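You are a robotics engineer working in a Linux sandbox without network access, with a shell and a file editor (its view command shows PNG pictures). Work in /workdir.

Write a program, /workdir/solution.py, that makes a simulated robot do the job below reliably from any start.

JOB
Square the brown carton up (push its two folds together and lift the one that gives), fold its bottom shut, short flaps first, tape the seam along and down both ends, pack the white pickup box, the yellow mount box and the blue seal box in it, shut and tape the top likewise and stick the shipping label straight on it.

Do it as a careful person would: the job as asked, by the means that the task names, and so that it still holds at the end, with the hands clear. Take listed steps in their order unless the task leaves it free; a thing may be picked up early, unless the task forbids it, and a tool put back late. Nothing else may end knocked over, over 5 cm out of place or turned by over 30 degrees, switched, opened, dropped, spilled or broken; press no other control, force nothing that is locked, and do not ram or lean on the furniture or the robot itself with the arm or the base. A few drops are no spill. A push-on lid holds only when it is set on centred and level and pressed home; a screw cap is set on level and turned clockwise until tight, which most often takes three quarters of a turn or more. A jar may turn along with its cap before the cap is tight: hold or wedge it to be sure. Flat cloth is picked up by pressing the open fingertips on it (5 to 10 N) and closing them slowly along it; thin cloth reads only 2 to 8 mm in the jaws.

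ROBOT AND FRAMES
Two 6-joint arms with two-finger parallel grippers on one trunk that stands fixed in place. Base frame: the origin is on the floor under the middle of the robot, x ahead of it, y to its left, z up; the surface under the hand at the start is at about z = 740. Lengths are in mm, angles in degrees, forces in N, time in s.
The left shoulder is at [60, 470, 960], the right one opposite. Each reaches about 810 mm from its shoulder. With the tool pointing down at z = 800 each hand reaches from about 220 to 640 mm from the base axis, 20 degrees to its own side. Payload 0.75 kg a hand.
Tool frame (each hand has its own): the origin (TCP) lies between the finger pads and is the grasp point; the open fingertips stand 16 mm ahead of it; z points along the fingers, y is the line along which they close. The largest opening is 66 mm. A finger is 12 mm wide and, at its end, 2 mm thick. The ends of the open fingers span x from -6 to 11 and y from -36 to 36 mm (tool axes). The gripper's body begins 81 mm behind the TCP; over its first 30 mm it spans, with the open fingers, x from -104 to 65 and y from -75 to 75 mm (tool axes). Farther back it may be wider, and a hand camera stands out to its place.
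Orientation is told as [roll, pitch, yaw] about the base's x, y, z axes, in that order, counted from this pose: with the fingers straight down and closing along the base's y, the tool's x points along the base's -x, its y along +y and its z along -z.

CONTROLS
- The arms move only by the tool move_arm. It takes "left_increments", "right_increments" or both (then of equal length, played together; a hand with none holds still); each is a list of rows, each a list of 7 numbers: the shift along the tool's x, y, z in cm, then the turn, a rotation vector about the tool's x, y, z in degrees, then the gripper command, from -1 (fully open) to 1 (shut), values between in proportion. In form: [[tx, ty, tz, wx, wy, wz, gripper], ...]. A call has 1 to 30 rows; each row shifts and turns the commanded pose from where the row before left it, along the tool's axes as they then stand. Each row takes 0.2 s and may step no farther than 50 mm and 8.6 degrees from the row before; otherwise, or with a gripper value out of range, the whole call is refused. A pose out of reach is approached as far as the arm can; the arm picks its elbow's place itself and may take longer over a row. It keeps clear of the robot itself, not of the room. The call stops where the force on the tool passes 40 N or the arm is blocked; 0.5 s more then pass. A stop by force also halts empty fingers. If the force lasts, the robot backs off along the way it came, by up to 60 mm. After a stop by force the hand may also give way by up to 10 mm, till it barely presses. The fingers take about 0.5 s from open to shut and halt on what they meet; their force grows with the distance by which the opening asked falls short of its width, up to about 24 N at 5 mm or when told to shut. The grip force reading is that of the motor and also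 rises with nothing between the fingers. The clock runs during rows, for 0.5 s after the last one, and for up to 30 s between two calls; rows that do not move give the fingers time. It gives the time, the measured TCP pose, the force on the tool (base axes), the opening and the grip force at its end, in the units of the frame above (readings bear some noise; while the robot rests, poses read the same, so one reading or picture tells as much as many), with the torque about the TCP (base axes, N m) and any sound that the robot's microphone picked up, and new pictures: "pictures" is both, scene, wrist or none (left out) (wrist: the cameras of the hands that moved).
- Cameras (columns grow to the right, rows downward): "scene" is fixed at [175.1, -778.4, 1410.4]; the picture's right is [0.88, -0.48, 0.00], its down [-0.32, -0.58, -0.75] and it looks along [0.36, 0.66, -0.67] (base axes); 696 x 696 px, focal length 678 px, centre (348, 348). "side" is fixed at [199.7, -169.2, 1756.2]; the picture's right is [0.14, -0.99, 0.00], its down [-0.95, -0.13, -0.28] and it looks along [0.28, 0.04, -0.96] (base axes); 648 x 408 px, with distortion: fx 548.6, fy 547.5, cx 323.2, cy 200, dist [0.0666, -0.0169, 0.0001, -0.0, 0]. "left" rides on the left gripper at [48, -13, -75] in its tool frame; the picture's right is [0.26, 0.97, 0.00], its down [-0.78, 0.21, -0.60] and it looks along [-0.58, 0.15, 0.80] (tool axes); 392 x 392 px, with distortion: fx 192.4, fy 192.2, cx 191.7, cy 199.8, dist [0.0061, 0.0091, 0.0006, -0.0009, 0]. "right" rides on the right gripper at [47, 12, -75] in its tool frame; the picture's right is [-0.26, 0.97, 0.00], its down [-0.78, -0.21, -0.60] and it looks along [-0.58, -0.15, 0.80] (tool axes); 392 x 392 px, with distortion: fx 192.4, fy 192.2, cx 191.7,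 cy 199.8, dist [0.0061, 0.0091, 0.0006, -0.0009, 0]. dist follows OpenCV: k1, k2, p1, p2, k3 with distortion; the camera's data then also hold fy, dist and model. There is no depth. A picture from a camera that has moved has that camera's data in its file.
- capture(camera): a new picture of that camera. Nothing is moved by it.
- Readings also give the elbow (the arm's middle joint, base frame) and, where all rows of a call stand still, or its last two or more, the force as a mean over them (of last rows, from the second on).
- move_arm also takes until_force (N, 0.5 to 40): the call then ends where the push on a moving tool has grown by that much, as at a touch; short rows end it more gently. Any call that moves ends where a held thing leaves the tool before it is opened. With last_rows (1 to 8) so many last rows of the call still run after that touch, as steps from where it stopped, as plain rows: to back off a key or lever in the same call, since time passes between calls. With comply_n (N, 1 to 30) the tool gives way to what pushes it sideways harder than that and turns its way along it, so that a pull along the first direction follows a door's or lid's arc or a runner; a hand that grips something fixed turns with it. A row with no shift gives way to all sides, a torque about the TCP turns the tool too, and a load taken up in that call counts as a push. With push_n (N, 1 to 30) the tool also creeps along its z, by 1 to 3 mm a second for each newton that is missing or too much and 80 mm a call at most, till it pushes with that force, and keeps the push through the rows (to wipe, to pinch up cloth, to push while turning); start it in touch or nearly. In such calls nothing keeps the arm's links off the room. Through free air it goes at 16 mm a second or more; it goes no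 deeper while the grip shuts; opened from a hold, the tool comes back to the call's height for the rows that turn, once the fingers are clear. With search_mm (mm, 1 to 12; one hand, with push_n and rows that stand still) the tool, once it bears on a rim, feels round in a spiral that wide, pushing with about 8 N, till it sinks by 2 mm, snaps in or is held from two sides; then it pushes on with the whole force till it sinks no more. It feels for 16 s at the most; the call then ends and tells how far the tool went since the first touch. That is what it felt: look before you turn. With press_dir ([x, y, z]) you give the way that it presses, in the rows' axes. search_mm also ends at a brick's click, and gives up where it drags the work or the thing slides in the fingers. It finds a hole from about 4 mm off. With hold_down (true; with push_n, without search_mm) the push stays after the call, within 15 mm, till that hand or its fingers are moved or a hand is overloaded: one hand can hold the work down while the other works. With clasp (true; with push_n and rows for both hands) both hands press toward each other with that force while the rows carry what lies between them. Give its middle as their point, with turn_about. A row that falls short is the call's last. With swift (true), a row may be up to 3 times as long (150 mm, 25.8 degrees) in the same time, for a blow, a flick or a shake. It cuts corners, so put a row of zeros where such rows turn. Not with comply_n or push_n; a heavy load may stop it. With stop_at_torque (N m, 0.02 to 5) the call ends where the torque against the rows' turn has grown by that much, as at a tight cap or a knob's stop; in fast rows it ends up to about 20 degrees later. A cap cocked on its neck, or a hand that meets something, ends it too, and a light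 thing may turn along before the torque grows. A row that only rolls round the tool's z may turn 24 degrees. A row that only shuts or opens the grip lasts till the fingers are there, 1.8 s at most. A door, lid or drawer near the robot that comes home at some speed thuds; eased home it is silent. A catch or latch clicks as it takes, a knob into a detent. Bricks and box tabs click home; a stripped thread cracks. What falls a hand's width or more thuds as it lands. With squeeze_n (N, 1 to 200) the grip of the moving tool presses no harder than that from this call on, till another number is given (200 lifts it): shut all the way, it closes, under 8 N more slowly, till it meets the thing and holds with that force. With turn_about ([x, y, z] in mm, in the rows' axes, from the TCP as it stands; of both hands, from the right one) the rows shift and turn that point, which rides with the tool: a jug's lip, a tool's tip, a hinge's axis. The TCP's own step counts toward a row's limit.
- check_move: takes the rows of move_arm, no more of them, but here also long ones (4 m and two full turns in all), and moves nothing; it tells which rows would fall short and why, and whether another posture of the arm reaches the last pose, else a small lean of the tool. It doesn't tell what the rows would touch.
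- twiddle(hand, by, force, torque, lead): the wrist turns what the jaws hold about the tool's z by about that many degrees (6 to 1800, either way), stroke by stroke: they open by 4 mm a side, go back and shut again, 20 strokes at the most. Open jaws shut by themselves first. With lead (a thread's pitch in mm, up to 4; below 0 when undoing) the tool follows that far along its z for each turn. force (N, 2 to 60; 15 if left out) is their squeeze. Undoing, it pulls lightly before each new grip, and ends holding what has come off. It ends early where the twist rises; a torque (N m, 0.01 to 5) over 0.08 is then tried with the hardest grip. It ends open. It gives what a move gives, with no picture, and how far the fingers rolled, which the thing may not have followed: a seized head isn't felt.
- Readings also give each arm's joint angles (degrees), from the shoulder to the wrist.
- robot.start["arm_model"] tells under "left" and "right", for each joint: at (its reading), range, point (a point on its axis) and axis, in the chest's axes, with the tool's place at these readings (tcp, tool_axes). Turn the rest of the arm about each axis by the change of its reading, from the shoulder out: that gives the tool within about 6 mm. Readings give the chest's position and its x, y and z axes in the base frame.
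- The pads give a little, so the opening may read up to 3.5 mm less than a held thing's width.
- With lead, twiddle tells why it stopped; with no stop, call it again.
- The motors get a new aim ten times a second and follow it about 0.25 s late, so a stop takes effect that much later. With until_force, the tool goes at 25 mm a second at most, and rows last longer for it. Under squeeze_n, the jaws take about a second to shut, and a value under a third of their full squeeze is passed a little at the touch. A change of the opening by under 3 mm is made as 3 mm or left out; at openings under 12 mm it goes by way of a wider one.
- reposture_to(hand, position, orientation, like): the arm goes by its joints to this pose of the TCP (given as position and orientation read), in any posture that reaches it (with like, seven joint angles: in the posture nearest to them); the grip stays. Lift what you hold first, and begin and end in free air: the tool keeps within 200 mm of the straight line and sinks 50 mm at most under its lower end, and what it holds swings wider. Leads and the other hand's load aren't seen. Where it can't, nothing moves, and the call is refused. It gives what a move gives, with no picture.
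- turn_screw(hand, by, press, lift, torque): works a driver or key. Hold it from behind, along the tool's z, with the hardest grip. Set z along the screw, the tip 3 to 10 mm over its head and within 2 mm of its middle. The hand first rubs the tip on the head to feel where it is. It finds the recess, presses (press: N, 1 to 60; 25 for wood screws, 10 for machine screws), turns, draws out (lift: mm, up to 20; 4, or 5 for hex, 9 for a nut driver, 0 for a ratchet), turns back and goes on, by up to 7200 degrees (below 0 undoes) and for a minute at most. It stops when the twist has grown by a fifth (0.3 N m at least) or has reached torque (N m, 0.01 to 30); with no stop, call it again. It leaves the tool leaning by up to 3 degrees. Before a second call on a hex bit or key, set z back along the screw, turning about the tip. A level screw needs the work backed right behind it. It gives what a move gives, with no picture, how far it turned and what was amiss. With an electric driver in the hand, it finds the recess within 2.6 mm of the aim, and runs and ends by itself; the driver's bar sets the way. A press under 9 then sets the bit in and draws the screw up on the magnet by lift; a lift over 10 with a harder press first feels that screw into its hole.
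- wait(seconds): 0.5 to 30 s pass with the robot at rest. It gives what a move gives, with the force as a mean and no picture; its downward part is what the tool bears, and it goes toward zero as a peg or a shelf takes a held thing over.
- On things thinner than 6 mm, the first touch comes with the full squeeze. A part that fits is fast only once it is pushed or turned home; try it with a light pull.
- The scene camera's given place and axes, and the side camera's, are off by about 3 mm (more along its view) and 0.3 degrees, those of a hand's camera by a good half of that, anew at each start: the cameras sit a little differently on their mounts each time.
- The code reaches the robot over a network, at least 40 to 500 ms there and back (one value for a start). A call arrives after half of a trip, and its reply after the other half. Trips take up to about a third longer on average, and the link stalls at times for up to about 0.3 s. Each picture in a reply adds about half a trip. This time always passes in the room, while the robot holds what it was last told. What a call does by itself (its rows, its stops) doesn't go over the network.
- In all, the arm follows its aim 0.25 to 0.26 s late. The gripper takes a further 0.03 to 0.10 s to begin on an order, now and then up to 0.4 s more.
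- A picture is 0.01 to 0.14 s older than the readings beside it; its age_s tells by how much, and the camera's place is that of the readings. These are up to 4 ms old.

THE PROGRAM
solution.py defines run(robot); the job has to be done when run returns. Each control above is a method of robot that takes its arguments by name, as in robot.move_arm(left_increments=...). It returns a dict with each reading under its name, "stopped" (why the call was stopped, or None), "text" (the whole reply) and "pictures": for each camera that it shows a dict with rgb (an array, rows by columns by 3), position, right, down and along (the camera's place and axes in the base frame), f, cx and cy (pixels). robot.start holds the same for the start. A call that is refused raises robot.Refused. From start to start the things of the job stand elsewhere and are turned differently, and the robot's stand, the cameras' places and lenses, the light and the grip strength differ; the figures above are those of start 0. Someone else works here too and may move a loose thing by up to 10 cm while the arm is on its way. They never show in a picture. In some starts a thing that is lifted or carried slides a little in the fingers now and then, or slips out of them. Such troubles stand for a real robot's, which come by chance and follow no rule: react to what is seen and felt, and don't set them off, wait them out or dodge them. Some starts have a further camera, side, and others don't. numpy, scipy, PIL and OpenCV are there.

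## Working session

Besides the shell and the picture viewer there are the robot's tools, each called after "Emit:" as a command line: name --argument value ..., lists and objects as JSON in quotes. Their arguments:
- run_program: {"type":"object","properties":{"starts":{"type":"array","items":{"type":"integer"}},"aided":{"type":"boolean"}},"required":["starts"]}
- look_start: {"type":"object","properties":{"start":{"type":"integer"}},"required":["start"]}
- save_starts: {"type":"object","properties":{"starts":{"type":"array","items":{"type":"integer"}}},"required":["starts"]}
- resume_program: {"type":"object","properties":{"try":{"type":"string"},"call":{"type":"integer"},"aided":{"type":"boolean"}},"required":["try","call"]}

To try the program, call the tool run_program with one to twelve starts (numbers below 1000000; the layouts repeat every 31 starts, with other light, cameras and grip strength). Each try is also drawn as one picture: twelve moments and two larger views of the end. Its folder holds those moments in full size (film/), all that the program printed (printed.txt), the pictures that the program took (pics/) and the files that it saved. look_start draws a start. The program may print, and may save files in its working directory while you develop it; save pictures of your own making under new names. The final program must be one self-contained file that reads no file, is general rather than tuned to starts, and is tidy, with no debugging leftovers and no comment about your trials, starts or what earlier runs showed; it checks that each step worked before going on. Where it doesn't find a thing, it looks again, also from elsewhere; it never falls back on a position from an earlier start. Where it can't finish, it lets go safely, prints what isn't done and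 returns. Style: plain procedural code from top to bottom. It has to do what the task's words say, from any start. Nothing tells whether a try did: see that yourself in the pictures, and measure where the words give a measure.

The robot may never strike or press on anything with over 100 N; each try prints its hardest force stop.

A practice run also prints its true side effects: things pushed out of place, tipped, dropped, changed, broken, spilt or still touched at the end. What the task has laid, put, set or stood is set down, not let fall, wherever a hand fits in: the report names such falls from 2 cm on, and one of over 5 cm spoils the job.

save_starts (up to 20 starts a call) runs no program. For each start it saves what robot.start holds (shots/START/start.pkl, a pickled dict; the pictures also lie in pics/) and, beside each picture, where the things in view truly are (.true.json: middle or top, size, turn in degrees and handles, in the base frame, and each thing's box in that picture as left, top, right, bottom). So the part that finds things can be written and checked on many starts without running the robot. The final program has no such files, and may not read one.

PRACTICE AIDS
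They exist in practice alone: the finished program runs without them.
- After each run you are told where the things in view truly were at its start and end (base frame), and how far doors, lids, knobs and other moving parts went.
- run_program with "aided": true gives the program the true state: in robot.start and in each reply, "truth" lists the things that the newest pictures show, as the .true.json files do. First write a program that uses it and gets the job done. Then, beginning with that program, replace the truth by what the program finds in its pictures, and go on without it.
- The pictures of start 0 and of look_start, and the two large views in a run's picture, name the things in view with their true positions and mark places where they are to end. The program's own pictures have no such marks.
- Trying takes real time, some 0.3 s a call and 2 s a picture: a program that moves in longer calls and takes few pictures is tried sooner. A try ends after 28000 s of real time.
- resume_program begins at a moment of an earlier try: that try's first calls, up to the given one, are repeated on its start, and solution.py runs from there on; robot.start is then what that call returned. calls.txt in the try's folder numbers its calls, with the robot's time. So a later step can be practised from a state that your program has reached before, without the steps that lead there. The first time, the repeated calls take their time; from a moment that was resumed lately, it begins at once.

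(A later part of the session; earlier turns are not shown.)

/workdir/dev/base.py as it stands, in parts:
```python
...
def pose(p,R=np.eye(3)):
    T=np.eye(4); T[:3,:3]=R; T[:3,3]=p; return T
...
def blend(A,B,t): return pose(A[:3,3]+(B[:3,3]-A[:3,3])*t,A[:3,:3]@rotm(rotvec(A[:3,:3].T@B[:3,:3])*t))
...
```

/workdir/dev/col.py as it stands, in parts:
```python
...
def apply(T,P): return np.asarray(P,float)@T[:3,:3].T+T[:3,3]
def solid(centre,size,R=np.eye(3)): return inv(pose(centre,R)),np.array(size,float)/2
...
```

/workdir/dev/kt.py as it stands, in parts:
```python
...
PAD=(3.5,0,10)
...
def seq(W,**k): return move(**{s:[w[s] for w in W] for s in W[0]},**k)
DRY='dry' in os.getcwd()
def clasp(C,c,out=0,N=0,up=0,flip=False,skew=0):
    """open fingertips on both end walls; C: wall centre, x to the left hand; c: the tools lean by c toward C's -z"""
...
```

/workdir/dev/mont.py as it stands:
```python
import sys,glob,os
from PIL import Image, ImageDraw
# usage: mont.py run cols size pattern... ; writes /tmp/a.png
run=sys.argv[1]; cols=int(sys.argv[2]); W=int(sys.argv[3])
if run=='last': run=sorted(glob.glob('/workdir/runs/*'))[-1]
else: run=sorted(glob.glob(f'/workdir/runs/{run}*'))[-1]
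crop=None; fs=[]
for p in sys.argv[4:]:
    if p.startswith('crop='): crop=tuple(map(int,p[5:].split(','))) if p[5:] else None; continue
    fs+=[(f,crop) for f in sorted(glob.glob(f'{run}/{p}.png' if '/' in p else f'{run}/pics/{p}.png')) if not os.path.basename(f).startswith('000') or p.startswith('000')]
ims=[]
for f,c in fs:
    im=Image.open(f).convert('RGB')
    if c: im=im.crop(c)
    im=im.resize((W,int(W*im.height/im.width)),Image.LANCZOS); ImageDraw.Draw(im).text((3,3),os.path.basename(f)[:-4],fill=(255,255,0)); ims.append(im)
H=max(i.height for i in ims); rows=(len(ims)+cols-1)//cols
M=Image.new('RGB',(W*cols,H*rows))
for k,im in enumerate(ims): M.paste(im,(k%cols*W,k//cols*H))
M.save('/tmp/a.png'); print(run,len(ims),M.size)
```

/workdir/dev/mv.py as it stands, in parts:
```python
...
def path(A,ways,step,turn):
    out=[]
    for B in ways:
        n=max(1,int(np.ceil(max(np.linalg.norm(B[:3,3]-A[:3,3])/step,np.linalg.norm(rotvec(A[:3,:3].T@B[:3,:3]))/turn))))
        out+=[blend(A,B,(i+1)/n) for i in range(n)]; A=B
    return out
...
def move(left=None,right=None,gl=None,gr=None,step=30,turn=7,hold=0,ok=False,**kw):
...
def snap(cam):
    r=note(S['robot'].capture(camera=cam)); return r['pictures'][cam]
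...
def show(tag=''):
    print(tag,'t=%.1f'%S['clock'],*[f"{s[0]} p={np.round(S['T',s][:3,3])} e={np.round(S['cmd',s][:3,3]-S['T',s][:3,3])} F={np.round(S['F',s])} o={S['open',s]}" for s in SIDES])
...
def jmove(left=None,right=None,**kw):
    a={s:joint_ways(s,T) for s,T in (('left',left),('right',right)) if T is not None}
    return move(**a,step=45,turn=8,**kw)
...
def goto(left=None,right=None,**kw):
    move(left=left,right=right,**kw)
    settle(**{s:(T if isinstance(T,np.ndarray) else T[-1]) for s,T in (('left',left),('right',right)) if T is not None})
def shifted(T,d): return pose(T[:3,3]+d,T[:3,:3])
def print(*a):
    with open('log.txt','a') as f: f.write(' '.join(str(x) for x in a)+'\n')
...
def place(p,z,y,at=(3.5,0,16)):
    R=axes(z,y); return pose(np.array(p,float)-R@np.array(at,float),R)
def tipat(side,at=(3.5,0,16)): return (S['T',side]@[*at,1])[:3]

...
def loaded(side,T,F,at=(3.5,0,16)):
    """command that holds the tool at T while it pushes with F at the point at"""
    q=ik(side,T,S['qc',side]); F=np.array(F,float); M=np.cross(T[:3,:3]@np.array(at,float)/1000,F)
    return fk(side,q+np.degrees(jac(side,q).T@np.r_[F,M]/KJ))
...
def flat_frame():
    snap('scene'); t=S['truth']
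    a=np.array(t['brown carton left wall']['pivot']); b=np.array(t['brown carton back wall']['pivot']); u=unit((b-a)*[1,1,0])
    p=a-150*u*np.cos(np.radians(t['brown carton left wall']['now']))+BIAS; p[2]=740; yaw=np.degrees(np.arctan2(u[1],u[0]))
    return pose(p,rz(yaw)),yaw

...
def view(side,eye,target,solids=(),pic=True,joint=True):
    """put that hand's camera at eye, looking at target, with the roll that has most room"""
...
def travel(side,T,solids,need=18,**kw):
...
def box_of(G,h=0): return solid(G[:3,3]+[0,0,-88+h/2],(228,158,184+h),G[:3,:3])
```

```bash
cd /workdir
cat > solution.py <<'E'
import sys; sys.path.insert(0,'/workdir/dev')
from tp import *
S['resume']='060'
@guard
def run(robot):
    C=pose([372,-1,866],rz(90)); G=pose([372,-1,916.8],rz(90))
    move(**clasp(C,45,25),step=10); move(**{s:shifted(T,[0,0,100]) for s,T in clasp(C,45,60).items()})
    L=pose(np.array([568,-398,815.])+BIAS,rz(-5)); sol=[box_of(G),solid((594,-400,777),(120,118,75),rz(-95))]
    def lk(t):
        if not DRY: snap('scene'); snap('right'); l=S['truth'].get('shipping label'); show(t); print({k:v for k,v in l.items() if k not in('name','box')} if l else None,LOG[-1]['r'].get('heard'))
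    view('right',(520,-400,1000),(560,-400,815),sol); view('right',(480,-250,850),(520,-400,810),sol)
    def P(x,z,t=20): return L@place((x,0,z),(np.cos(np.radians(t)),0,-np.sin(np.radians(t))),(0,0,-1),at=PAD)
    travel('right',P(-90,15),sol,gr=0); goto(right=P(-75,8)); goto(right=P(-49,0),step=8); lk('open')
    move(gr=1,hold=3); lk('shut')
    move(right=P(-55,12),step=4); lk('up')
    move(right=P(-75,35),step=6); lk('up2')
    move(right=P(-110,80),step=10); lk('up3')
    move(right=P(-140,130),step=10); lk('up4')
E
python dev/dry.py 060 351.4; cat /tmp/dry/log.txt
```

```text
DRY ok 41 s
```

Emit:
resume_program --try "060_start10" --call 260 --aided true

```text
start 10: the program ran to its end; ended at 392 s after 30 calls; force stops 0; side effects: pack label is still touched; picture: runs/063_start10/film.png
truly, at the start (base frame, mm): white pickup box middle [309.0, -508.0, 757.0], turned -71.0 degrees; brown carton inside top [344.0, -109.0, 818.0], turned -87.0 degrees; yellow mount box middle [366.0, 218.0, 760.0], turned 34.0 degrees; blue seal box middle [341.0, 96.0, 755.0], turned -35.0 degrees; shipping label middle [568.0, -398.0, 815.0], turned -95.0 degrees; brown carton left bottom flap middle [302.0, -76.0, 748.0], turned to 0.0 degrees (shut 90.0, open 0.0); brown carton left wall middle [387.0, -72.0, 748.0], turned to 2.0 degrees (shut 90.0, open 0.0); brown carton front bottom flap middle [300.0, -111.0, 742.0], turned to 0.0 degrees (shut 90.0, open 0.0); brown carton left top flap middle [471.0, -67.0, 748.0], turned to 0.0 degrees (shut 90.0, open 0.0); brown carton front top flap middle [477.0, -102.0, 742.0], turned to 0.0 degrees (shut 90.0, open 0.0); brown carton back wall middle [396.0, -256.0, 751.0], turned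 to 178.0 degrees (shut 90.0, open 0.0); brown carton back bottom flap middle [307.0, -261.0, 751.0], turned to 0.0 degrees (shut 90.0, open 0.0); brown carton back top flap middle [484.0, -252.0, 751.0], turned to 0.0 degrees (shut 90.0, open 0.0); label feeder middle [594.0, -400.0, 777.0], turned -95.0 degrees; red tape gun middle [549.0, 230.0, 769.0], turned -78.0 degrees
truly, at the end (base frame, mm): brown carton middle [297.0, -3.0, 866.0], turned -88.0 degrees; white pickup box middle [309.0, -508.0, 757.0], turned -71.0 degrees; brown carton inside top [373.0, -1.0, 911.0], turned -88.0 degrees; yellow mount box middle [366.0, 218.0, 760.0], turned 34.0 degrees; blue seal box middle [297.0, 326.0, 755.0], turned -35.0 degrees; shipping label middle [469.0, -386.0, 916.0], turned -95.0 degrees; brown carton left bottom flap middle [370.0, 70.0, 913.0], turned to 90.0 degrees (shut 90.0, open 0.0); brown carton left wall middle [370.0, 108.0, 866.0], turned to 87.4 degrees (shut 90.0, open 0.0); brown carton front bottom flap middle [335.0, -2.0, 917.0], turned to 90.3 degrees (shut 90.0, open 0.0); brown carton back bottom flap middle [412.0, -6.0, 917.0], turned to 90.3 degrees (shut 90.0, open 0.0); brown carton left top flap middle [370.0, 107.0, 782.0], turned to 1.3 degrees (shut 90.0, open 0.0); brown carton back wall middle [450.0, -5.0, 866.0], turned to 92.6 degrees (shut 90.0, open 0.0); label feeder middle [594.0, -400.0, 777.0], turned -95.0 degrees; brown carton right bottom flap middle [377.0, -78.0, 913.0], turned to 90.0 degrees (shut 90.0, open 0.0); red tape gun middle [550.0, 226.0, 769.0], turned -78.0 degrees; brown carton right wall middle [377.0, -116.0, 866.0], turned to 87.4 degrees (shut 90.0, open 0.0)
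truly, parts that move: brown carton left bottom flap turns from 90 (shut) to 0 (open) degrees: 0 at the start, 0 to 90 on the way, 90 at the end; brown carton left wall turns from 90 (shut) to 0 (open) degrees: 2 at the start, 2 to 87.4 on the way, 87.4 at the end; brown carton front bottom flap turns from 90 (shut) to 0 (open) degrees: 0 at the start, 0 to 90.3 on the way, 90.3 at the end; brown carton left top flap turns from 90 (shut) to 0 (open) degrees: 0 at the start, 0 to 1.3 on the way, 1.3 at the end; brown carton front top flap turns from 90 (shut) to 0 (open) degrees: 0 at the start, 0 to 0 on the way, 0 at the end; brown carton back wall turns from 90 (shut) to 0 (open) degrees: 178 at the start, 92.6 to 178 on the way, 92.6 at the end; brown carton back bottom flap turns from 90 (shut) to 0 (open) degrees: 0 at the start, 0 to 90.3 on the way, 90.3 at the end; brown carton back top flap turns from 90 (shut) to 0 (open) degrees: 0 at the start, 0 to 0.7 on the way, 0.7 at the end
```

```bash
cd /workdir; cat runs/063_start10/log.txt | cut -c1-260; python dev/mont.py last 4 392 '*right' crop=80,380,320,620 '*scene'
```

```text
open t=382.0 l p=[373. 186. 974.] e=[-1. -0.  2.] F=[ 2. -0. -2.] o=65.9 r p=[ 508. -386.  817.] e=[ 2. -2.  2.] F=[-5. -1.  3.] o=33.0
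{'centre': [568.0, -398.0, 815.0], 'size': [76.0, 114.0, 0.0], 'yaw': -95.0, 'tilt': 0, 'foot_top_z': [814.0, 816.0]} None
shut t=383.8 l p=[373. 186. 974.] e=[-1. -0.  2.] F=[ 2. -1. -3.] o=65.9 r p=[ 509. -387.  821.] e=[ 1. -1. -2.] F=[-10.  -1.   7.] o=2.5
{'centre': [568.0, -398.0, 817.0], 'size': [76.0, 114.0, 0.0], 'yaw': -95.0, 'tilt': 0, 'foot_top_z': [815.0, 818.0]} None
up t=385.3 l p=[373. 186. 974.] e=[-1. -0.  2.] F=[ 1. -1. -0.] o=65.9 r p=[ 506. -386.  829.] e=[-4.  1.  1.] F=[ 8.  1. -7.] o=0.0
{'centre': [563.0, -397.0, 827.0], 'size': [76.0, 114.0, 0.0], 'yaw': -95.0, 'tilt': 20, 'foot_top_z': [815.0, 839.0]} None
up2 t=387.3 l p=[373. 186. 974.] e=[-1. -0.  1.] F=[ 1.  0. -2.] o=65.9 r p=[ 483. -383.  849.] e=[-1. -0.  5.] F=[  5.   1. -10.] o=0.0
{'centre': [540.0, -394.0, 831.0], 'size': [76.0, 114.0, 0.0], 'yaw': -95.0, 'tilt': 17, 'foot_top_z': [815.0, 847.0]} None
up3 t=389.2 l p=[373. 186. 974.] e=[-1. -0.  1.] F=[ 3. -1. -1.] o=65.9 r p=[ 449. -380.  895.] e=[-2. -0.  3.] F=[ 6.  3. -8.] o=0.0
{'centre': [500.0, -390.0, 864.0], 'size': [76.0, 114.0, 0.0], 'yaw': -95.0, 'tilt': 35, 'foot_top_z': [835.0, 894.0]} None
up4 t=391.4 l p=[373. 186. 974.] e=[-1. -0.  1.] F=[ 1. -1. -1.] o=65.9 r p=[ 419. -378.  946.] e=[-2. -0.  2.] F=[ 7.  4. -6.] o=0.0
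{'centre': [470.0, -386.0, 916.0], 'size': [76.0, 114.0, 0.0], 'yaw': -95.0, 'tilt': 35, 'foot_top_z': [886.0, 945.0]} None
/workdir/runs/063_start10 15 (1568, 1568)
```

View /tmp/a.png

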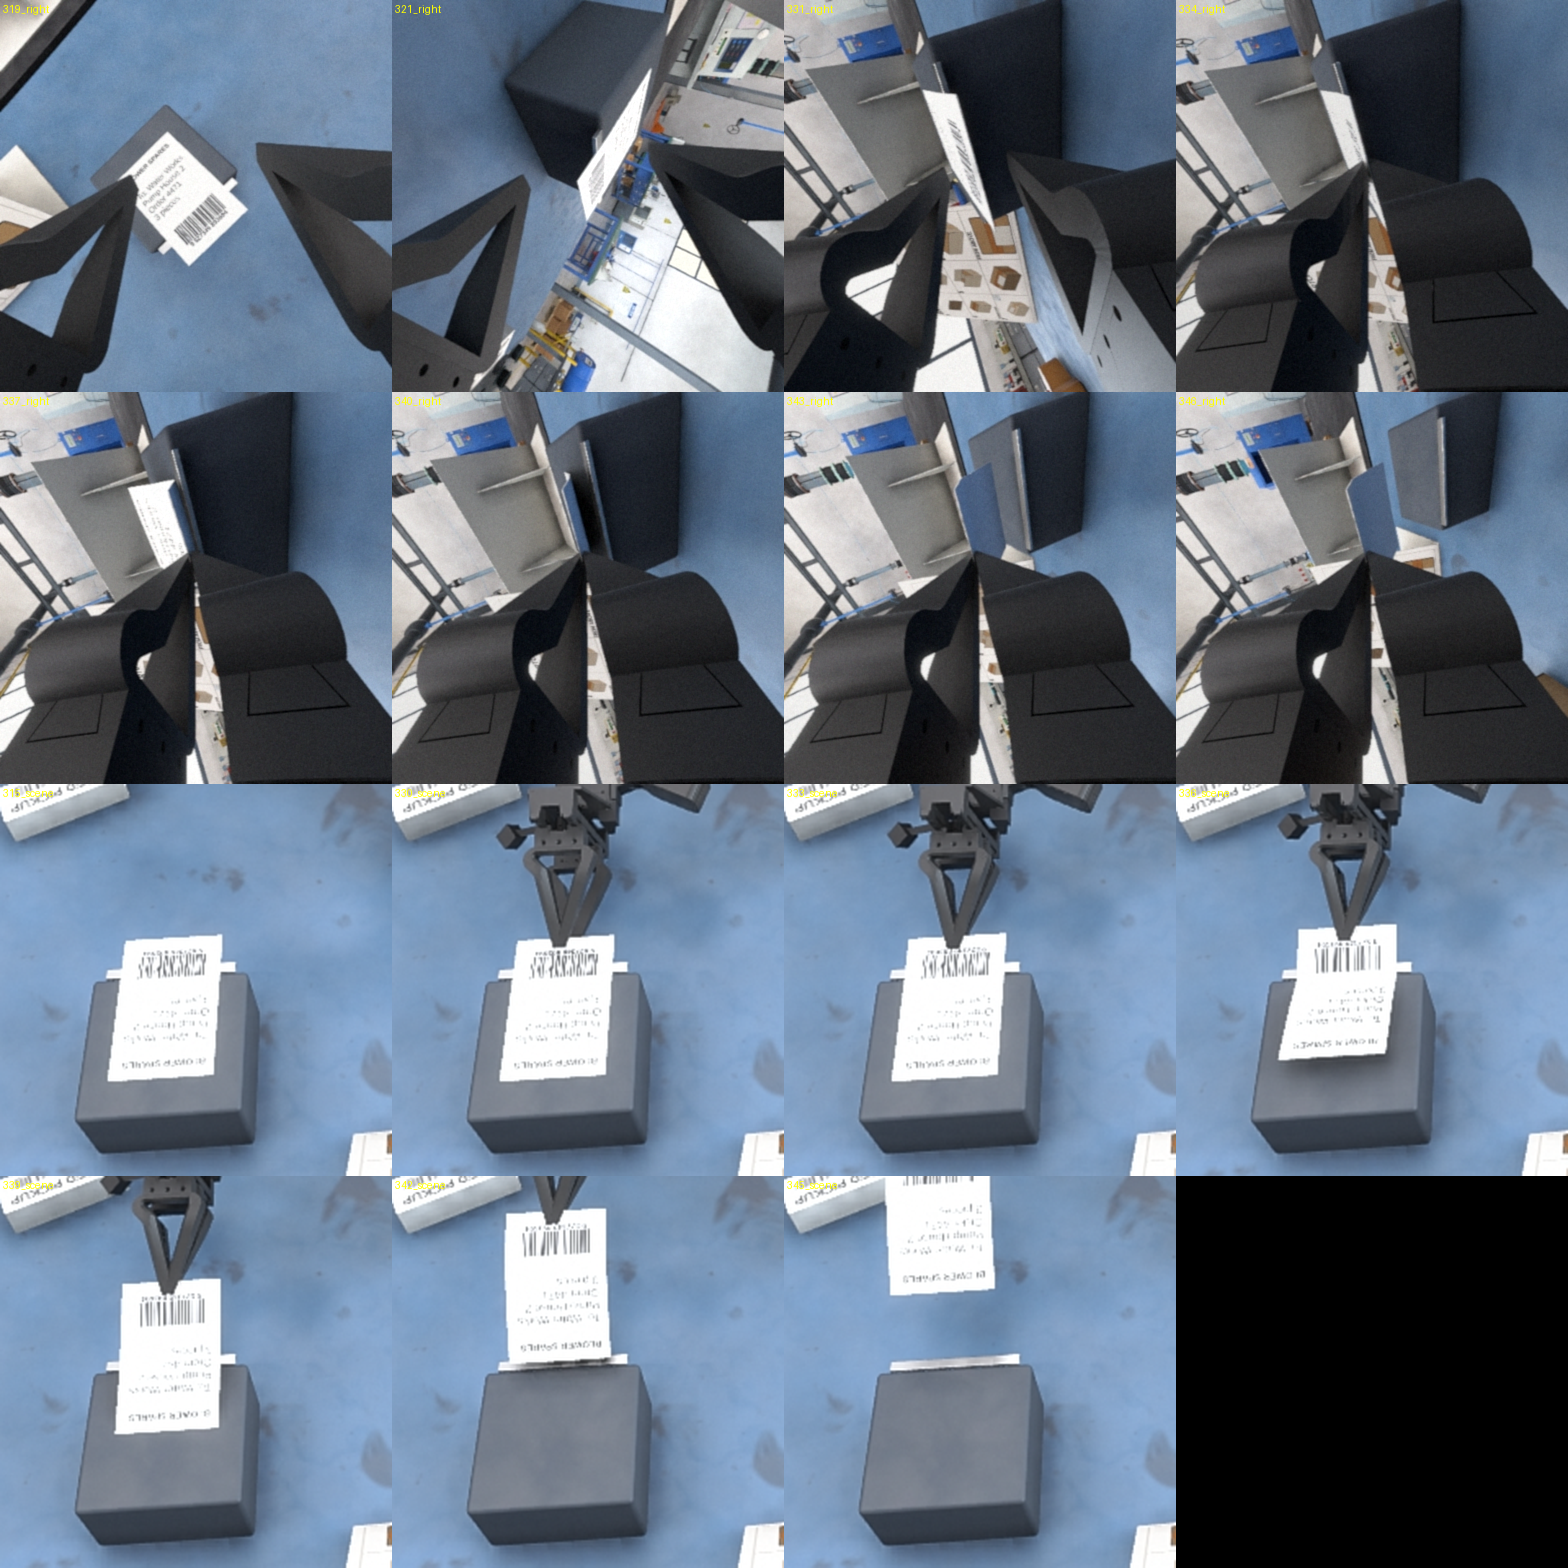

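```bash
cd /workdir; tail -3 runs/063_start10/calls.txt; cat > solution.py <<'E'
import sys; sys.path.insert(0,'/workdir/dev')
from tp import *
S['resume']='063'
@guard
def run(robot):
    G=pose([372,-1,920.3],rz(91.5)); sol=[box_of(G)]
    def lk(t):
        if not DRY: snap('scene'); l=S['truth'].get('shipping label'); print(t,apply(inv(G),tipat('right',PAD)),apply(inv(G),tipat('left')),'F',S['F','left'],'label',(apply(inv(G),np.array(l['centre'])+BIAS),l['yaw'],l['tilt'],l['foot_top_z']) if l else None,LOG[-1]['r'].get('heard'),LOG[-1]['r']['stopped'])
    def P(x,z,t=35): return G@place((x,0,z),(np.cos(np.radians(t)),0,-np.sin(np.radians(t))),(0,0,-1),at=PAD)
    def Q(x,z,N=0): T=G@tip('left',(x,0,z),12,180,0); return loaded('left',T,[0,0,-N]) if N else T
    move(right=shifted(S['cmd','right'],[-30,0,90])); move(right=P(-60,115),step=20,turn=6); goto(right=P(-19,90),step=15); lk('above')
    for x,z in ((-19,70),(-30,52),(-42,30),(-49,8)): goto(right=P(x,z),step=6); lk('lay')
    travel('left',Q(40,50),sol,gl=-.3); goto(left=Q(40,12)); move(left=Q(40,0,6),step=5); lk('press')
    move(gr=.75,hold=2); lk('open'); move(right=P(-62,10),step=4); lk('back'); move(right=P(-85,18),step=6); lk('back2'); move(right=P(-140,80),step=20); lk('away')
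    move(left=Q(40,25)); lk('free')
    for x in (0,-25,-48): goto(left=Q(x,15)); move(left=Q(x,0,6),step=5); move(left=Q(x,20)); lk('dab')
    move(left=Q(60,100)); lk('end'); snap('left')
E
python dev/dry.py 063 -1; cat /tmp/dry/log.txt
```

```text
288 391.4 s move_arm
289 391.5 s capture
290 391.6 s capture
DRY ERROR [('run', 11), ('move', 54)] RuntimeError('right cannot reach [ 375. -160. 1040.] [  34.3   -9.6  123.8   68.5   25.  -174.5]')

ERROR [('run', 11), ('move', 54)] RuntimeError('right cannot reach [ 375. -160. 1040.] [  34.3   -9.6  123.8   68.5   25.  -174.5]')
```

```bash
cd /workdir; sed -i 's/G=pose(\[372,-1,920.3\],rz(91.5)); sol=\[box_of(G)\]/G=pose([372,-1,920.3],rz(91.5)); sol=[box_of(G)]; G=G@pose([0,0,0],rz(-20))/; s/move(right=P(-60,115),step=20,turn=6)/jmove(right=P(-60,115))/' solution.py; python dev/dry.py 063 -1; cat /tmp/dry/log.txt
```

```text
DRY ERROR [('run', 12), ('goto', 104), ('move', 54)] RuntimeError('right cannot reach [354. -38. 973.] [  48.9   10.1  111.3   72.4   19.2 -175.2]')

ERROR [('run', 12), ('goto', 104), ('move', 54)] RuntimeError('right cannot reach [354. -38. 973.] [  48.9   10.1  111.3   72.4   19.2 -175.2]')
```

Emit:
resume_program --try "063_start10" --call 290 --aided true

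```text
start 10: the program ran to its end; ended at 404 s after 12 calls; force stops 0; side effects: pack label is still touched; picture: runs/064_start10/film.png
truly, at the start (base frame, mm): white pickup box middle [309.0, -508.0, 757.0], turned -71.0 degrees; brown carton inside top [344.0, -109.0, 818.0], turned -87.0 degrees; yellow mount box middle [366.0, 218.0, 760.0], turned 34.0 degrees; blue seal box middle [341.0, 96.0, 755.0], turned -35.0 degrees; shipping label middle [568.0, -398.0, 815.0], turned -95.0 degrees; brown carton left bottom flap middle [302.0, -76.0, 748.0], turned to 0.0 degrees (shut 90.0, open 0.0); brown carton left wall middle [387.0, -72.0, 748.0], turned to 2.0 degrees (shut 90.0, open 0.0); brown carton front bottom flap middle [300.0, -111.0, 742.0], turned to 0.0 degrees (shut 90.0, open 0.0); brown carton left top flap middle [471.0, -67.0, 748.0], turned to 0.0 degrees (shut 90.0, open 0.0); brown carton front top flap middle [477.0, -102.0, 742.0], turned to 0.0 degrees (shut 90.0, open 0.0); brown carton back wall middle [396.0, -256.0, 751.0], turned to 178.0 degrees (shut 90.0, open 0.0); brown carton back bottom flap middle [307.0, -261.0, 751.0], turned to 0.0 degrees (shut 90.0, open 0.0); brown carton back top flap middle [484.0, -252.0, 751.0], turned to 0.0 degrees (shut 90.0, open 0.0); label feeder middle [594.0, -400.0, 777.0], turned -95.0 degrees; red tape gun middle [549.0, 230.0, 769.0], turned -78.0 degrees
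truly, at the end (base frame, mm): brown carton middle [297.0, -3.0, 866.0], turned -88.0 degrees; white pickup box middle [309.0, -508.0, 757.0], turned -71.0 degrees; brown carton inside top [373.0, -1.0, 911.0], turned -88.0 degrees; yellow mount box middle [366.0, 218.0, 760.0], turned 34.0 degrees; blue seal box middle [297.0, 326.0, 755.0], turned -35.0 degrees; shipping label middle [376.0, 12.0, 947.0], turned -18.0 degrees; brown carton front bottom flap middle [335.0, -2.0, 917.0], turned to 90.3 degrees (shut 90.0, open 0.0); brown carton right bottom flap middle [377.0, -78.0, 913.0], turned to 90.0 degrees (shut 90.0, open 0.0); brown carton back bottom flap middle [412.0, -6.0, 917.0], turned to 90.3 degrees (shut 90.0, open 0.0); brown carton left bottom flap middle [370.0, 70.0, 913.0], turned to 90.0 degrees (shut 90.0, open 0.0); brown carton left wall middle [370.0, 108.0, 866.0], turned to 87.4 degrees (shut 90.0, open 0.0); brown carton right wall middle [377.0, -116.0, 866.0], turned to 87.4 degrees (shut 90.0, open 0.0); brown carton back wall middle [450.0, -5.0, 866.0], turned to 92.6 degrees (shut 90.0, open 0.0); brown carton left top flap middle [370.0, 107.0, 782.0], turned to 1.3 degrees (shut 90.0, open 0.0); brown carton right top flap middle [376.0, -116.0, 782.0], turned to -0.0 degrees (shut 90.0, open 0.0); brown carton front top flap middle [297.0, -3.0, 778.0], turned to 1.1 degrees (shut 90.0, open 0.0)
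truly, parts that move: brown carton left bottom flap turns from 90 (shut) to 0 (open) degrees: 0 at the start, 0 to 90 on the way, 90 at the end; brown carton left wall turns from 90 (shut) to 0 (open) degrees: 2 at the start, 2 to 87.4 on the way, 87.4 at the end; brown carton front bottom flap turns from 90 (shut) to 0 (open) degrees: 0 at the start, 0 to 90.3 on the way, 90.3 at the end; brown carton left top flap turns from 90 (shut) to 0 (open) degrees: 0 at the start, 0 to 1.3 on the way, 1.3 at the end; brown carton front top flap turns from 90 (shut) to 0 (open) degrees: 0 at the start, 0 to 1.1 on the way, 1.1 at the end; brown carton back wall turns from 90 (shut) to 0 (open) degrees: 178 at the start, 92.6 to 178 on the way, 92.6 at the end; brown carton back bottom flap turns from 90 (shut) to 0 (open) degrees: 0 at the start, 0 to 90.3 on the way, 90.3 at the end; brown carton back top flap turns from 90 (shut) to 0 (open) degrees: 0 at the start, 0 to 0.7 on the way, 0.7 at the end
```

```bash
cd /workdir; cat runs/064_start10/log.txt | cut -c1-260; python dev/mont.py last 5 310 crop=300,160,600,460 '*scene' crop= '*left'
```

```text
above [-17.   -1.5  91.9] [169.3  55.6  40.8] F [ 1.  -1.7 -1.2] label (array([20.6,  2.7, 55.7]), -18.0, 46, [937.0, 1015.0]) None None
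lay [-19.1  -0.5  70.5] [169.3  55.6  40.9] F [ 1.4  0.5 -1.3] label (array([20.3,  3.6, 35.7]), -18.0, 44, [919.0, 994.0]) None None
lay [-29.9  -1.3  52.5] [169.1  55.6  41.1] F [ 1.2 -0.5 -0.4] label (array([16.2,  3.3, 26.7]), -18.0, 31, [919.0, 976.0]) None None
ERROR [('run', 12), ('goto', 104), ('move', 54)] RuntimeError('right cannot reach [357. -40. 973.] [  48.3   10.2  111.3   73.8   19.8 -176.4]')
/workdir/runs/064_start10 3 (1550, 310)
```

View /tmp/a.png

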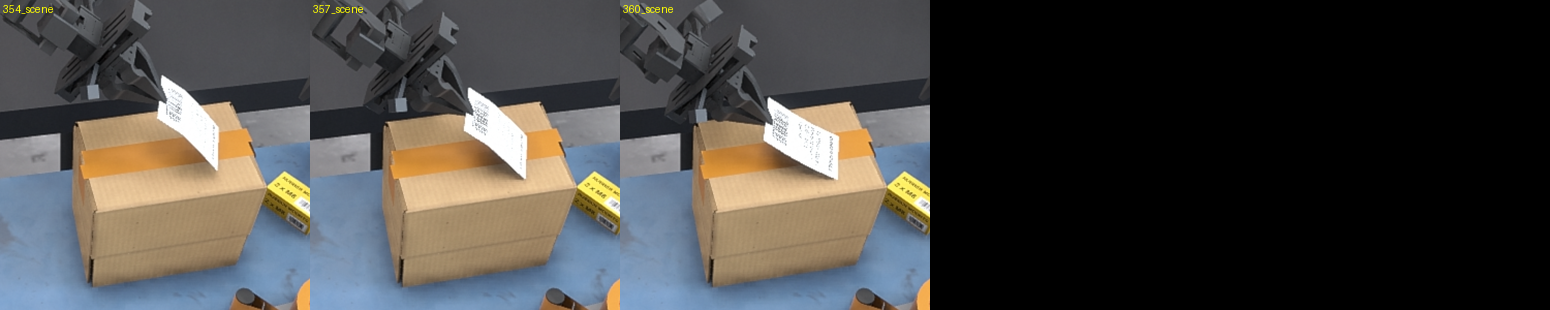

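```bash
cd /workdir; cat > solution.py <<'E'
import sys; sys.path.insert(0,'/workdir/dev')
from tp import *
S['resume']='060'
@guard
def run(robot):
    C=pose([372,-1,866],rz(90)); G=pose([372,-1,920.3],rz(91.5))
    move(**clasp(C,45,25),step=10); move(**{s:shifted(T,[0,0,100]) for s,T in clasp(C,45,60).items()})
    L=pose(np.array([568,-398,815.])+BIAS,rz(-5)); sol=[box_of(G),solid((594,-400,777),(120,118,75),rz(-95))]
    def lk(t):
        if not DRY: snap('scene'); l=S['truth'].get('shipping label'); print(t,apply(inv(G),tipat('right',PAD)),apply(inv(G),tipat('left')),'F',S['F','left'],'label',(apply(inv(G),np.array(l['centre'])+BIAS),l['yaw'],l['tilt'],l['foot_top_z']) if l else None,LOG[-1]['r'].get('heard'),LOG[-1]['r']['stopped'])
    def P(x,z,t=35,F=G): return F@place((x,0,z),(np.cos(np.radians(t)),0,-np.sin(np.radians(t))),(0,0,1),at=PAD)
    def Q(x,z,N=0): T=G@tip('left',(x,0,z),12,180,0); return loaded('left',T,[0,0,-N]) if N else T
    travel('right',P(-90,15,30,L),sol,gr=0); goto(right=P(-75,12,30,L)); goto(right=P(-49,0,30,L),step=8); move(gr=1,hold=3)
    move(right=[P(-55,12,30,L),P(-75,35,30,L)],step=6); move(right=P(-140,220,35,L),step=20)
    jmove(right=P(-60,115)); goto(right=P(-19,90),step=15); lk('above')
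    for x,z in ((-19,70),(-30,52),(-42,30),(-49,8)): goto(right=P(x,z),step=6); lk('lay')
    travel('left',Q(40,50),sol,gl=-.3); goto(left=Q(40,12)); move(left=Q(40,0,6),step=5); lk('press')
    move(gr=.75,hold=2); lk('open'); move(right=P(-62,10),step=4); lk('back'); move(right=P(-85,18),step=6); lk('back2'); move(right=P(-140,80),step=20); lk('away')
    move(left=Q(40,25)); lk('free')
    for x in (0,-25,-48): goto(left=Q(x,15)); move(left=Q(x,0,6),step=5); move(left=Q(x,20)); lk('dab')
    move(left=Q(60,100)); lk('end'); snap('left')
E
python dev/dry.py 060 351.4; cat /tmp/dry/log.txt
```

```text
line [20] platform 189 arms 10 gun 999
line [20] platform 196 arms 19 gun 999
DRY ok 75 s
```

```bash
cd /workdir; sed -i "s/move(right=P(-140,80),step=20); lk('away')/move(right=P(-170,100),step=20); lk('away')/" solution.py; python dev/dry.py 060 351.4
```

```text
DRY ok 75 s
```

Emit:
resume_program --try "060_start10" --call 260 --aided true

```text
start 10: the program ran to its end; ended at 423 s after 66 calls; force stops 0; side effects: none; picture: runs/065_start10/film.png
truly, at the start (base frame, mm): white pickup box middle [309.0, -508.0, 757.0], turned -71.0 degrees; brown carton inside top [344.0, -109.0, 818.0], turned -87.0 degrees; yellow mount box middle [366.0, 218.0, 760.0], turned 34.0 degrees; blue seal box middle [341.0, 96.0, 755.0], turned -35.0 degrees; shipping label middle [568.0, -398.0, 815.0], turned -95.0 degrees; brown carton left bottom flap middle [302.0, -76.0, 748.0], turned to 0.0 degrees (shut 90.0, open 0.0); brown carton left wall middle [387.0, -72.0, 748.0], turned to 2.0 degrees (shut 90.0, open 0.0); brown carton front bottom flap middle [300.0, -111.0, 742.0], turned to 0.0 degrees (shut 90.0, open 0.0); brown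 carton left top flap middle [471.0, -67.0, 748.0], turned to 0.0 degrees (shut 90.0, open 0.0); brown carton front top flap middle [477.0, -102.0, 742.0], turned to 0.0 degrees (shut 90.0, open 0.0); brown carton back wall middle [396.0, -256.0, 751.0], turned to 178.0 degrees (shut 90.0, open 0.0); brown carton back bottom flap middle [307.0, -261.0, 751.0], turned to 0.0 degrees (shut 90.0, open 0.0); brown carton back top flap middle [484.0, -252.0, 751.0], turned to 0.0 degrees (shut 90.0, open 0.0); label feeder middle [594.0, -400.0, 777.0], turned -95.0 degrees; red tape gun middle [549.0, 230.0, 769.0], turned -78.0 degrees
truly, at the end (base frame, mm): brown carton middle [298.0, -5.0, 866.0], turned -89.0 degrees; white pickup box middle [309.0, -508.0, 757.0], turned -71.0 degrees; brown carton inside top [374.0, -4.0, 911.0], turned -89.0 degrees; yellow mount box middle [366.0, 218.0, 760.0], turned 34.0 degrees; blue seal box middle [297.0, 326.0, 755.0], turned -35.0 degrees; shipping label middle [372.0, -4.0, 919.0], turned 1.0 degrees; brown carton left bottom flap middle [371.0, 67.0, 913.0], turned to 90.0 degrees (shut 90.0, open 0.0); brown carton front bottom flap middle [336.0, -4.0, 917.0], turned to 90.3 degrees (shut 90.0, open 0.0); brown carton back bottom flap middle [413.0, -9.0, 917.0], turned to 90.3 degrees (shut 90.0, open 0.0); brown carton right bottom flap middle [378.0, -80.0, 913.0], turned to 90.0 degrees (shut 90.0, open 0.0); brown carton left wall middle [372.0, 105.0, 866.0], turned to 87.4 degrees (shut 90.0, open 0.0); brown carton right wall middle [377.0, -119.0, 866.0], turned to 87.4 degrees (shut 90.0, open 0.0); brown carton back wall middle [451.0, -8.0, 866.0], turned to 92.6 degrees (shut 90.0, open 0.0); brown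 carton right top flap middle [377.0, -119.0, 782.0], turned to -0.0 degrees (shut 90.0, open 0.0); brown carton left top flap middle [372.0, 104.0, 782.0], turned to 1.3 degrees (shut 90.0, open 0.0); brown carton back top flap middle [450.0, -8.0, 778.0], turned to 1.7 degrees (shut 90.0, open 0.0)
truly, parts that move: brown carton left bottom flap turns from 90 (shut) to 0 (open) degrees: 0 at the start, 0 to 90 on the way, 90 at the end; brown carton left wall turns from 90 (shut) to 0 (open) degrees: 2 at the start, 2 to 87.4 on the way, 87.4 at the end; brown carton front bottom flap turns from 90 (shut) to 0 (open) degrees: 0 at the start, 0 to 90.3 on the way, 90.3 at the end; brown carton left top flap turns from 90 (shut) to 0 (open) degrees: 0 at the start, 0 to 1.3 on the way, 1.3 at the end; brown carton front top flap turns from 90 (shut) to 0 (open) degrees: 0 at the start, -1.1 to 1.1 on the way, -0.8 at the end; brown carton back wall turns from 90 (shut) to 0 (open) degrees: 178 at the start, 92.6 to 178 on the way, 92.6 at the end; brown carton back bottom flap turns from 90 (shut) to 0 (open) degrees: 0 at the start, 0 to 90.3 on the way, 90.3 at the end; brown carton back top flap turns from 90 (shut) to 0 (open) degrees: 0 at the start, 0 to 3 on the way, 1.7 at the end
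```

```bash
cd /workdir; cat runs/065_start10/log.txt | cut -c1-260; python dev/mont.py last 6 260 crop=300,160,600,460 '*scene' crop= '*left'
```

```text
above [-17.5  -1.2  91.8] [178.1  -5.   39.5] F [ 2.6 -1.7 -2.1] label (array([19.5,  2.5, 55.7]), 1.0, 47, [936.0, 1015.0]) None None
lay [-18.7   0.   68.6] [178.1  -4.7  39.7] F [ 1.7 -1.6 -1.9] label (array([21.5,  3.4, 34.7]), 1.0, 42, [919.0, 992.0]) None None
lay [-30.6  -0.4  52.1] [178.1  -4.8  40. ] F [ 1.5 -1.2 -1.9] label (array([15.5,  2.6, 26.7]), 1.0, 30, [919.0, 976.0]) None None
lay [-42.2  -0.4  29.7] [178.1  -4.8  40.1] F [ 2.3 -1.2 -1.3] label (array([ 7.5,  3.8, 15.7]), 1.0, 16, [919.0, 953.0]) None None
lay [-47.4  -0.6  12.9] [178.1  -4.8  40.2] F [ 2.3 -0.1 -0.6] label (array([4.5, 2.9, 6.7]), 1.0, 1, [919.0, 936.0]) None None
press [-48.4  -0.5  11. ] [43.2 -0.3 -0.9] F [-2.3  3.3  6.1] label (array([3.5, 2.9, 5.7]), 1.0, 1, [919.0, 934.0]) None None
open [-50.5  -0.2   5.5] [42.4 -0.1 -1. ] F [-0.4  1.3  7.1] label (array([1.5, 4. , 1.7]), 1.0, 0, [919.0, 926.0]) None None
back [-59.2   0.3   6.2] [42.3 -0.1 -1. ] F [-1.4 -0.1  7.6] label (array([ 1.5,  4. , -1.3]), 1.0, 0, [919.0, 919.0]) None None
back2 [-84.   -1.1  12.1] [42.3 -0.2 -1. ] F [-1.1  1.5  7.9] label (array([ 1.5,  4. , -1.3]), 1.0, 0, [919.0, 919.0]) None None
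away [-169.    -0.6   94.5] [42.3 -0.2 -1. ] F [-1.2  1.3  8.7] label (array([ 1.5,  4. , -1.3]), 1.0, 0, [919.0, 919.0]) None None
free [-169.1   -0.4   94.6] [42.4 -0.2 16.1] F [-2.2  3.3 -3.5] label (array([ 1.5,  4. , -1.3]), 1.0, 0, [919.0, 919.0]) None None
dab [-169.2   -0.5   95.5] [ 2.9  0.1 16.2] F [-3.2  5.1 -2.3] label (array([ 1.5,  3. , -1.3]), 1.0, 0, [919.0, 919.0]) None None
dab [-169.2   -0.3   96.3] [-22.9  -2.2  20.7] F [-11.1  15.8  -3.6] label (array([ 0.5,  2. , -1.3]), 1.0, 0, [919.0, 919.0]) None None
dab [-169.3   -0.4   97.4] [-45.7  -1.2  20. ] F [-8.5 14.9 -3.1] label (array([ 0.5,  2. , -1.3]), 1.0, 0, [919.0, 919.0]) None None
end [-169.3   -0.4   97.6] [61.7 -3.  91.7] F [ 4.9 -7.  -0.6] label (array([ 0.5,  2. , -1.3]), 1.0, 0, [919.0, 919.0]) None None
/workdir/runs/065_start10 17 (1560, 780)
```

View /tmp/a.png

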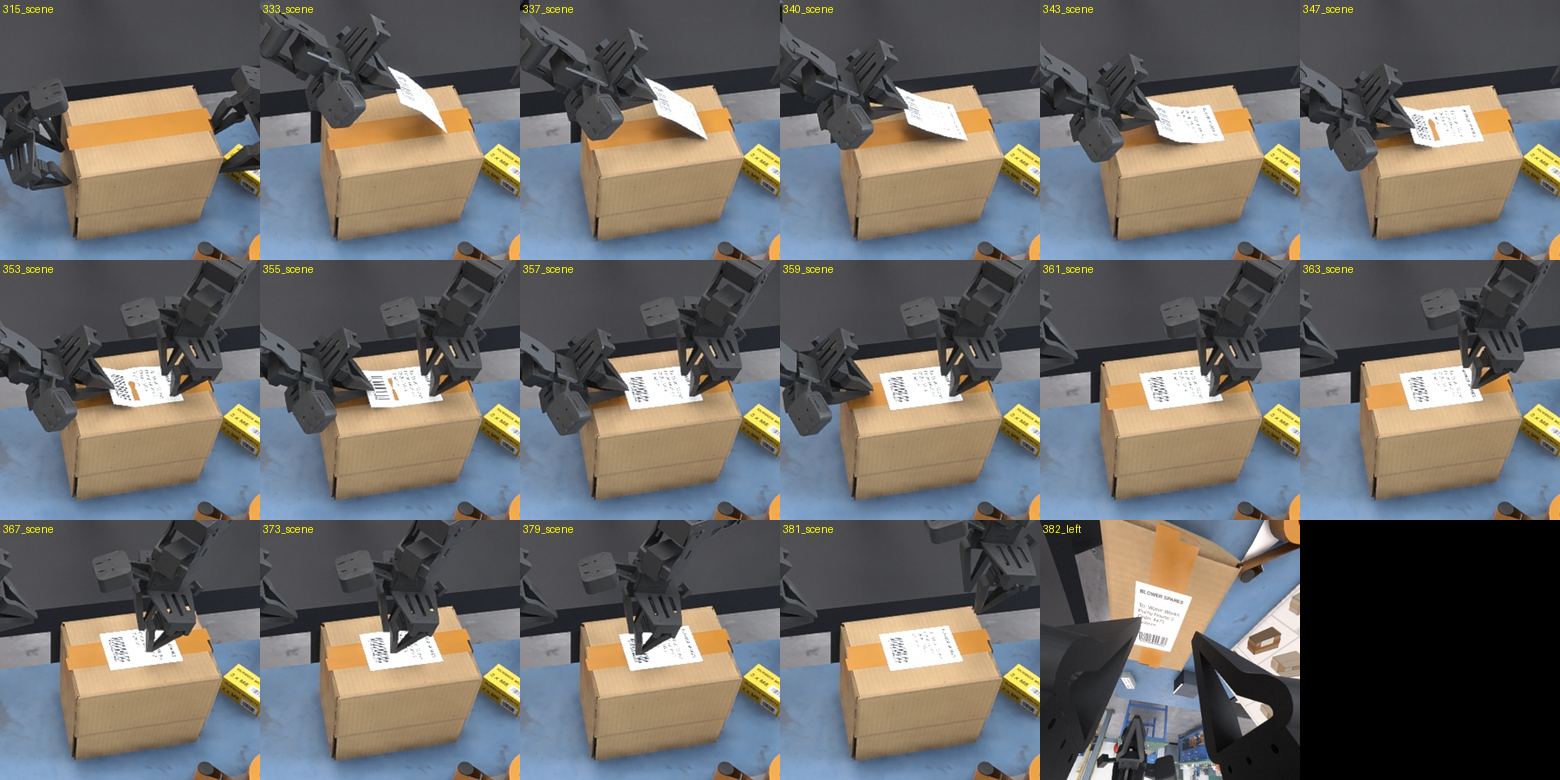

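```bash
cd /workdir
cat > solution.py <<'E'
import sys; sys.path.insert(0,'/workdir/dev')
from kt import *
@guard
def run(robot):
    F,yaw=flat_frame(); C=F@pose([185,0,7])
    def lk(t):
        if not DRY: F,yaw=flat_frame(); print(t,apply(F,[185,0,0]),'%.1f'%yaw,*[f"{tipat(s)} F={S['F',s]}" for s in SIDES],LOG[-1]['r']['stopped'])
    def P(s,C,u,v,z=0,N=0,tilt=0):
        T=C@tip(s,(u,v,z),tilt,90-SG[s]*-60,0,at=(3.5,0,16)); return loaded(s,T,[0,0,-N]) if N else T
    travel('right',P('right',C,0,0,60),[],gr=-1); goto(right=P('right',C,0,0,15)); move(right=P('right',C,0,0,0,6),step=5); lk('press')
    C1=shifted(C,[50,0,0]); move(right=P('right',C1,0,0,0,6),step=8); lk('drag +x50')
    C2=C1@pose([0,0,0],rz(-12)); move(right=P('right',C2,0,0,0,6),step=8,turn=3); lk('turn -12')
    move(right=P('right',C2,0,0,30)); F,yaw=flat_frame(); C=F@pose([185,0,7])
    def B(C,z=0,N=0): return {s:P(s,C,SG[s]*125,-60,z,N,10) for s in SIDES}
    W=B(C,50); move(right=W['right']); travel('left',W['left'],[],gl=-1); goto(**B(C,15)); move(**B(C,0,5),step=5); lk('press2')
    C1=C@pose([0,0,0],rz(15)); seq([B(blend(C,C1,t),0,5) for t in np.linspace(0,1,7)[1:]],step=10); lk('turn +15')
    C2=shifted(C1,[-30,20,0]); move(**B(C2,0,5),step=8); lk('shift -30,20'); move(**B(C2,40)); lk('end')
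E
python dev/dry.py 10; cat /tmp/dry/log.txt
```

```text
line [17] platform -2 arms 37 gun 999
DRY ok 24 s
```

Emit:
run_program --starts '[10]' --aided true

```text
start 10: the program ran to its end; ended at 22 s after 21 calls; force stops 1, the hardest at 40 N; side effects: pack carton back is still touched; pack carton left is still touched; pack carton left bottom is still touched; picture: runs/066_start10/film.png
truly, at the start (base frame, mm): white pickup box middle [309.0, -508.0, 757.0], turned -71.0 degrees; brown carton inside top [344.0, -109.0, 818.0], turned -87.0 degrees; yellow mount box middle [366.0, 218.0, 760.0], turned 34.0 degrees; blue seal box middle [341.0, 96.0, 755.0], turned -35.0 degrees; shipping label middle [568.0, -398.0, 815.0], turned -95.0 degrees; brown carton left bottom flap middle [302.0, -76.0, 748.0], turned to 0.0 degrees (shut 90.0, open 0.0); brown carton left wall middle [387.0, -72.0, 748.0], turned to 2.0 degrees (shut 90.0, open 0.0); brown carton front bottom flap middle [300.0, -111.0, 742.0], turned to 0.0 degrees (shut 90.0, open 0.0); brown carton left top flap middle [471.0, -67.0, 748.0], turned to 0.0 degrees (shut 90.0, open 0.0); brown carton front top flap middle [477.0, -102.0, 742.0], turned to 0.0 degrees (shut 90.0, open 0.0); brown carton back wall middle [396.0, -256.0, 751.0], turned to 178.0 degrees (shut 90.0, open 0.0); brown carton back bottom flap middle [307.0, -261.0, 751.0], turned to 0.0 degrees (shut 90.0, open 0.0); brown carton back top flap middle [484.0, -252.0, 751.0], turned to 0.0 degrees (shut 90.0, open 0.0); label feeder middle [594.0, -400.0, 777.0], turned -95.0 degrees; red tape gun middle [549.0, 230.0, 769.0], turned -78.0 degrees
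truly, at the end (base frame, mm): white pickup box middle [309.0, -508.0, 757.0], turned -71.0 degrees; brown carton inside top [397.0, -94.0, 822.0], turned -95.0 degrees; yellow mount box middle [366.0, 218.0, 760.0], turned 34.0 degrees; blue seal box middle [341.0, 96.0, 755.0], turned -35.0 degrees; shipping label middle [568.0, -398.0, 815.0], turned -95.0 degrees; brown carton left bottom flap middle [360.0, -53.0, 753.0], turned to 0.5 degrees (shut 90.0, open 0.0); brown carton back bottom flap middle [341.0, -237.0, 749.0], turned to 0.3 degrees (shut 90.0, open 0.0); brown carton left wall middle [445.0, -61.0, 753.0], turned to 2.0 degrees (shut 90.0, open 0.0); brown carton front bottom flap middle [353.0, -88.0, 745.0], turned to -0.1 degrees (shut 90.0, open 0.0); brown carton back wall middle [429.0, -245.0, 750.0], turned to 178.0 degrees (shut 90.0, open 0.0); brown carton left top flap middle [530.0, -68.0, 753.0], turned to 0.0 degrees (shut 90.0, open 0.0); brown carton right top flap middle [511.0, -287.0, 742.0], turned to -0.0 degrees (shut 90.0, open 0.0); brown carton front top flap middle [531.0, -103.0, 746.0], turned to 0.0 degrees (shut 90.0, open 0.0); brown carton back top flap middle [518.0, -253.0, 752.0], turned to -3.0 degrees (shut 90.0, open 0.0); label feeder middle [594.0, -400.0, 777.0], turned -95.0 degrees; red tape gun middle [549.0, 230.0, 769.0], turned -78.0 degrees
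truly, parts that move: brown carton left bottom flap turns from 90 (shut) to 0 (open) degrees: 0 at the start, 0 to 0.5 on the way, 0.5 at the end; brown carton left wall turns from 90 (shut) to 0 (open) degrees: 2 at the start, 2 to 2 on the way, 2 at the end; brown carton front bottom flap turns from 90 (shut) to 0 (open) degrees: 0 at the start, -0.1 to 0 on the way, -0.1 at the end; brown carton left top flap turns from 90 (shut) to 0 (open) degrees: 0 at the start, 0 to 0 on the way, 0 at the end; brown carton front top flap turns from 90 (shut) to 0 (open) degrees: 0 at the start, 0 to 0 on the way, 0 at the end; brown carton back wall turns from 90 (shut) to 0 (open) degrees: 178 at the start, 178 to 178 on the way, 178 at the end; brown carton back bottom flap turns from 90 (shut) to 0 (open) degrees: 0 at the start, 0 to 0.5 on the way, 0.3 at the end; brown carton back top flap turns from 90 (shut) to 0 (open) degrees: 0 at the start, -3 to 0 on the way, -3 at the end
```

```bash
cd /workdir; cat runs/066_start10/log.txt | cut -c1-260
```

```text
press [ 389.8 -177.6  740. ] -87.1 [281.4   6.1 934.1] F=[-3.6  8.4 -2.7] [ 389.7 -179.9  752.6] F=[-6.5 -6.2 19.9] None
drag +x50 [ 427.4 -160.7  740. ] -92.6 [281.4   6.  934.2] F=[-4.2  7.4 -2.2] [ 427.3 -164.3  752.7] F=[-15.9  -5.3  17.4] None
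turn -12 [ 431.  -161.6  740. ] -95.0 [281.4   5.9 934.2] F=[-3.9  6.6 -2. ] [ 430.8 -166.4  752.4] F=[-10.4  -4.5  17.4] None
press2 [ 432.3 -167.5  740. ] -96.0 [386.3 -36.9 753.1] F=[-4.5  8.7 13.1] [ 359.9 -286.5  750.8] F=[-6.2 -4.3 21.2] None
STOP stopped in row 5 (right hand): the force on the tool passed its limit at 40 N (the readings are from after the
halt t=21.4 l p=[384. -36. 772.] e=[0. 0. 0.] F=[-3.  4.  2.] o=65.9 r p=[ 364. -288.  767.] e=[0. 0. 0.] F=[4. 1. 3.] o=65.5
```

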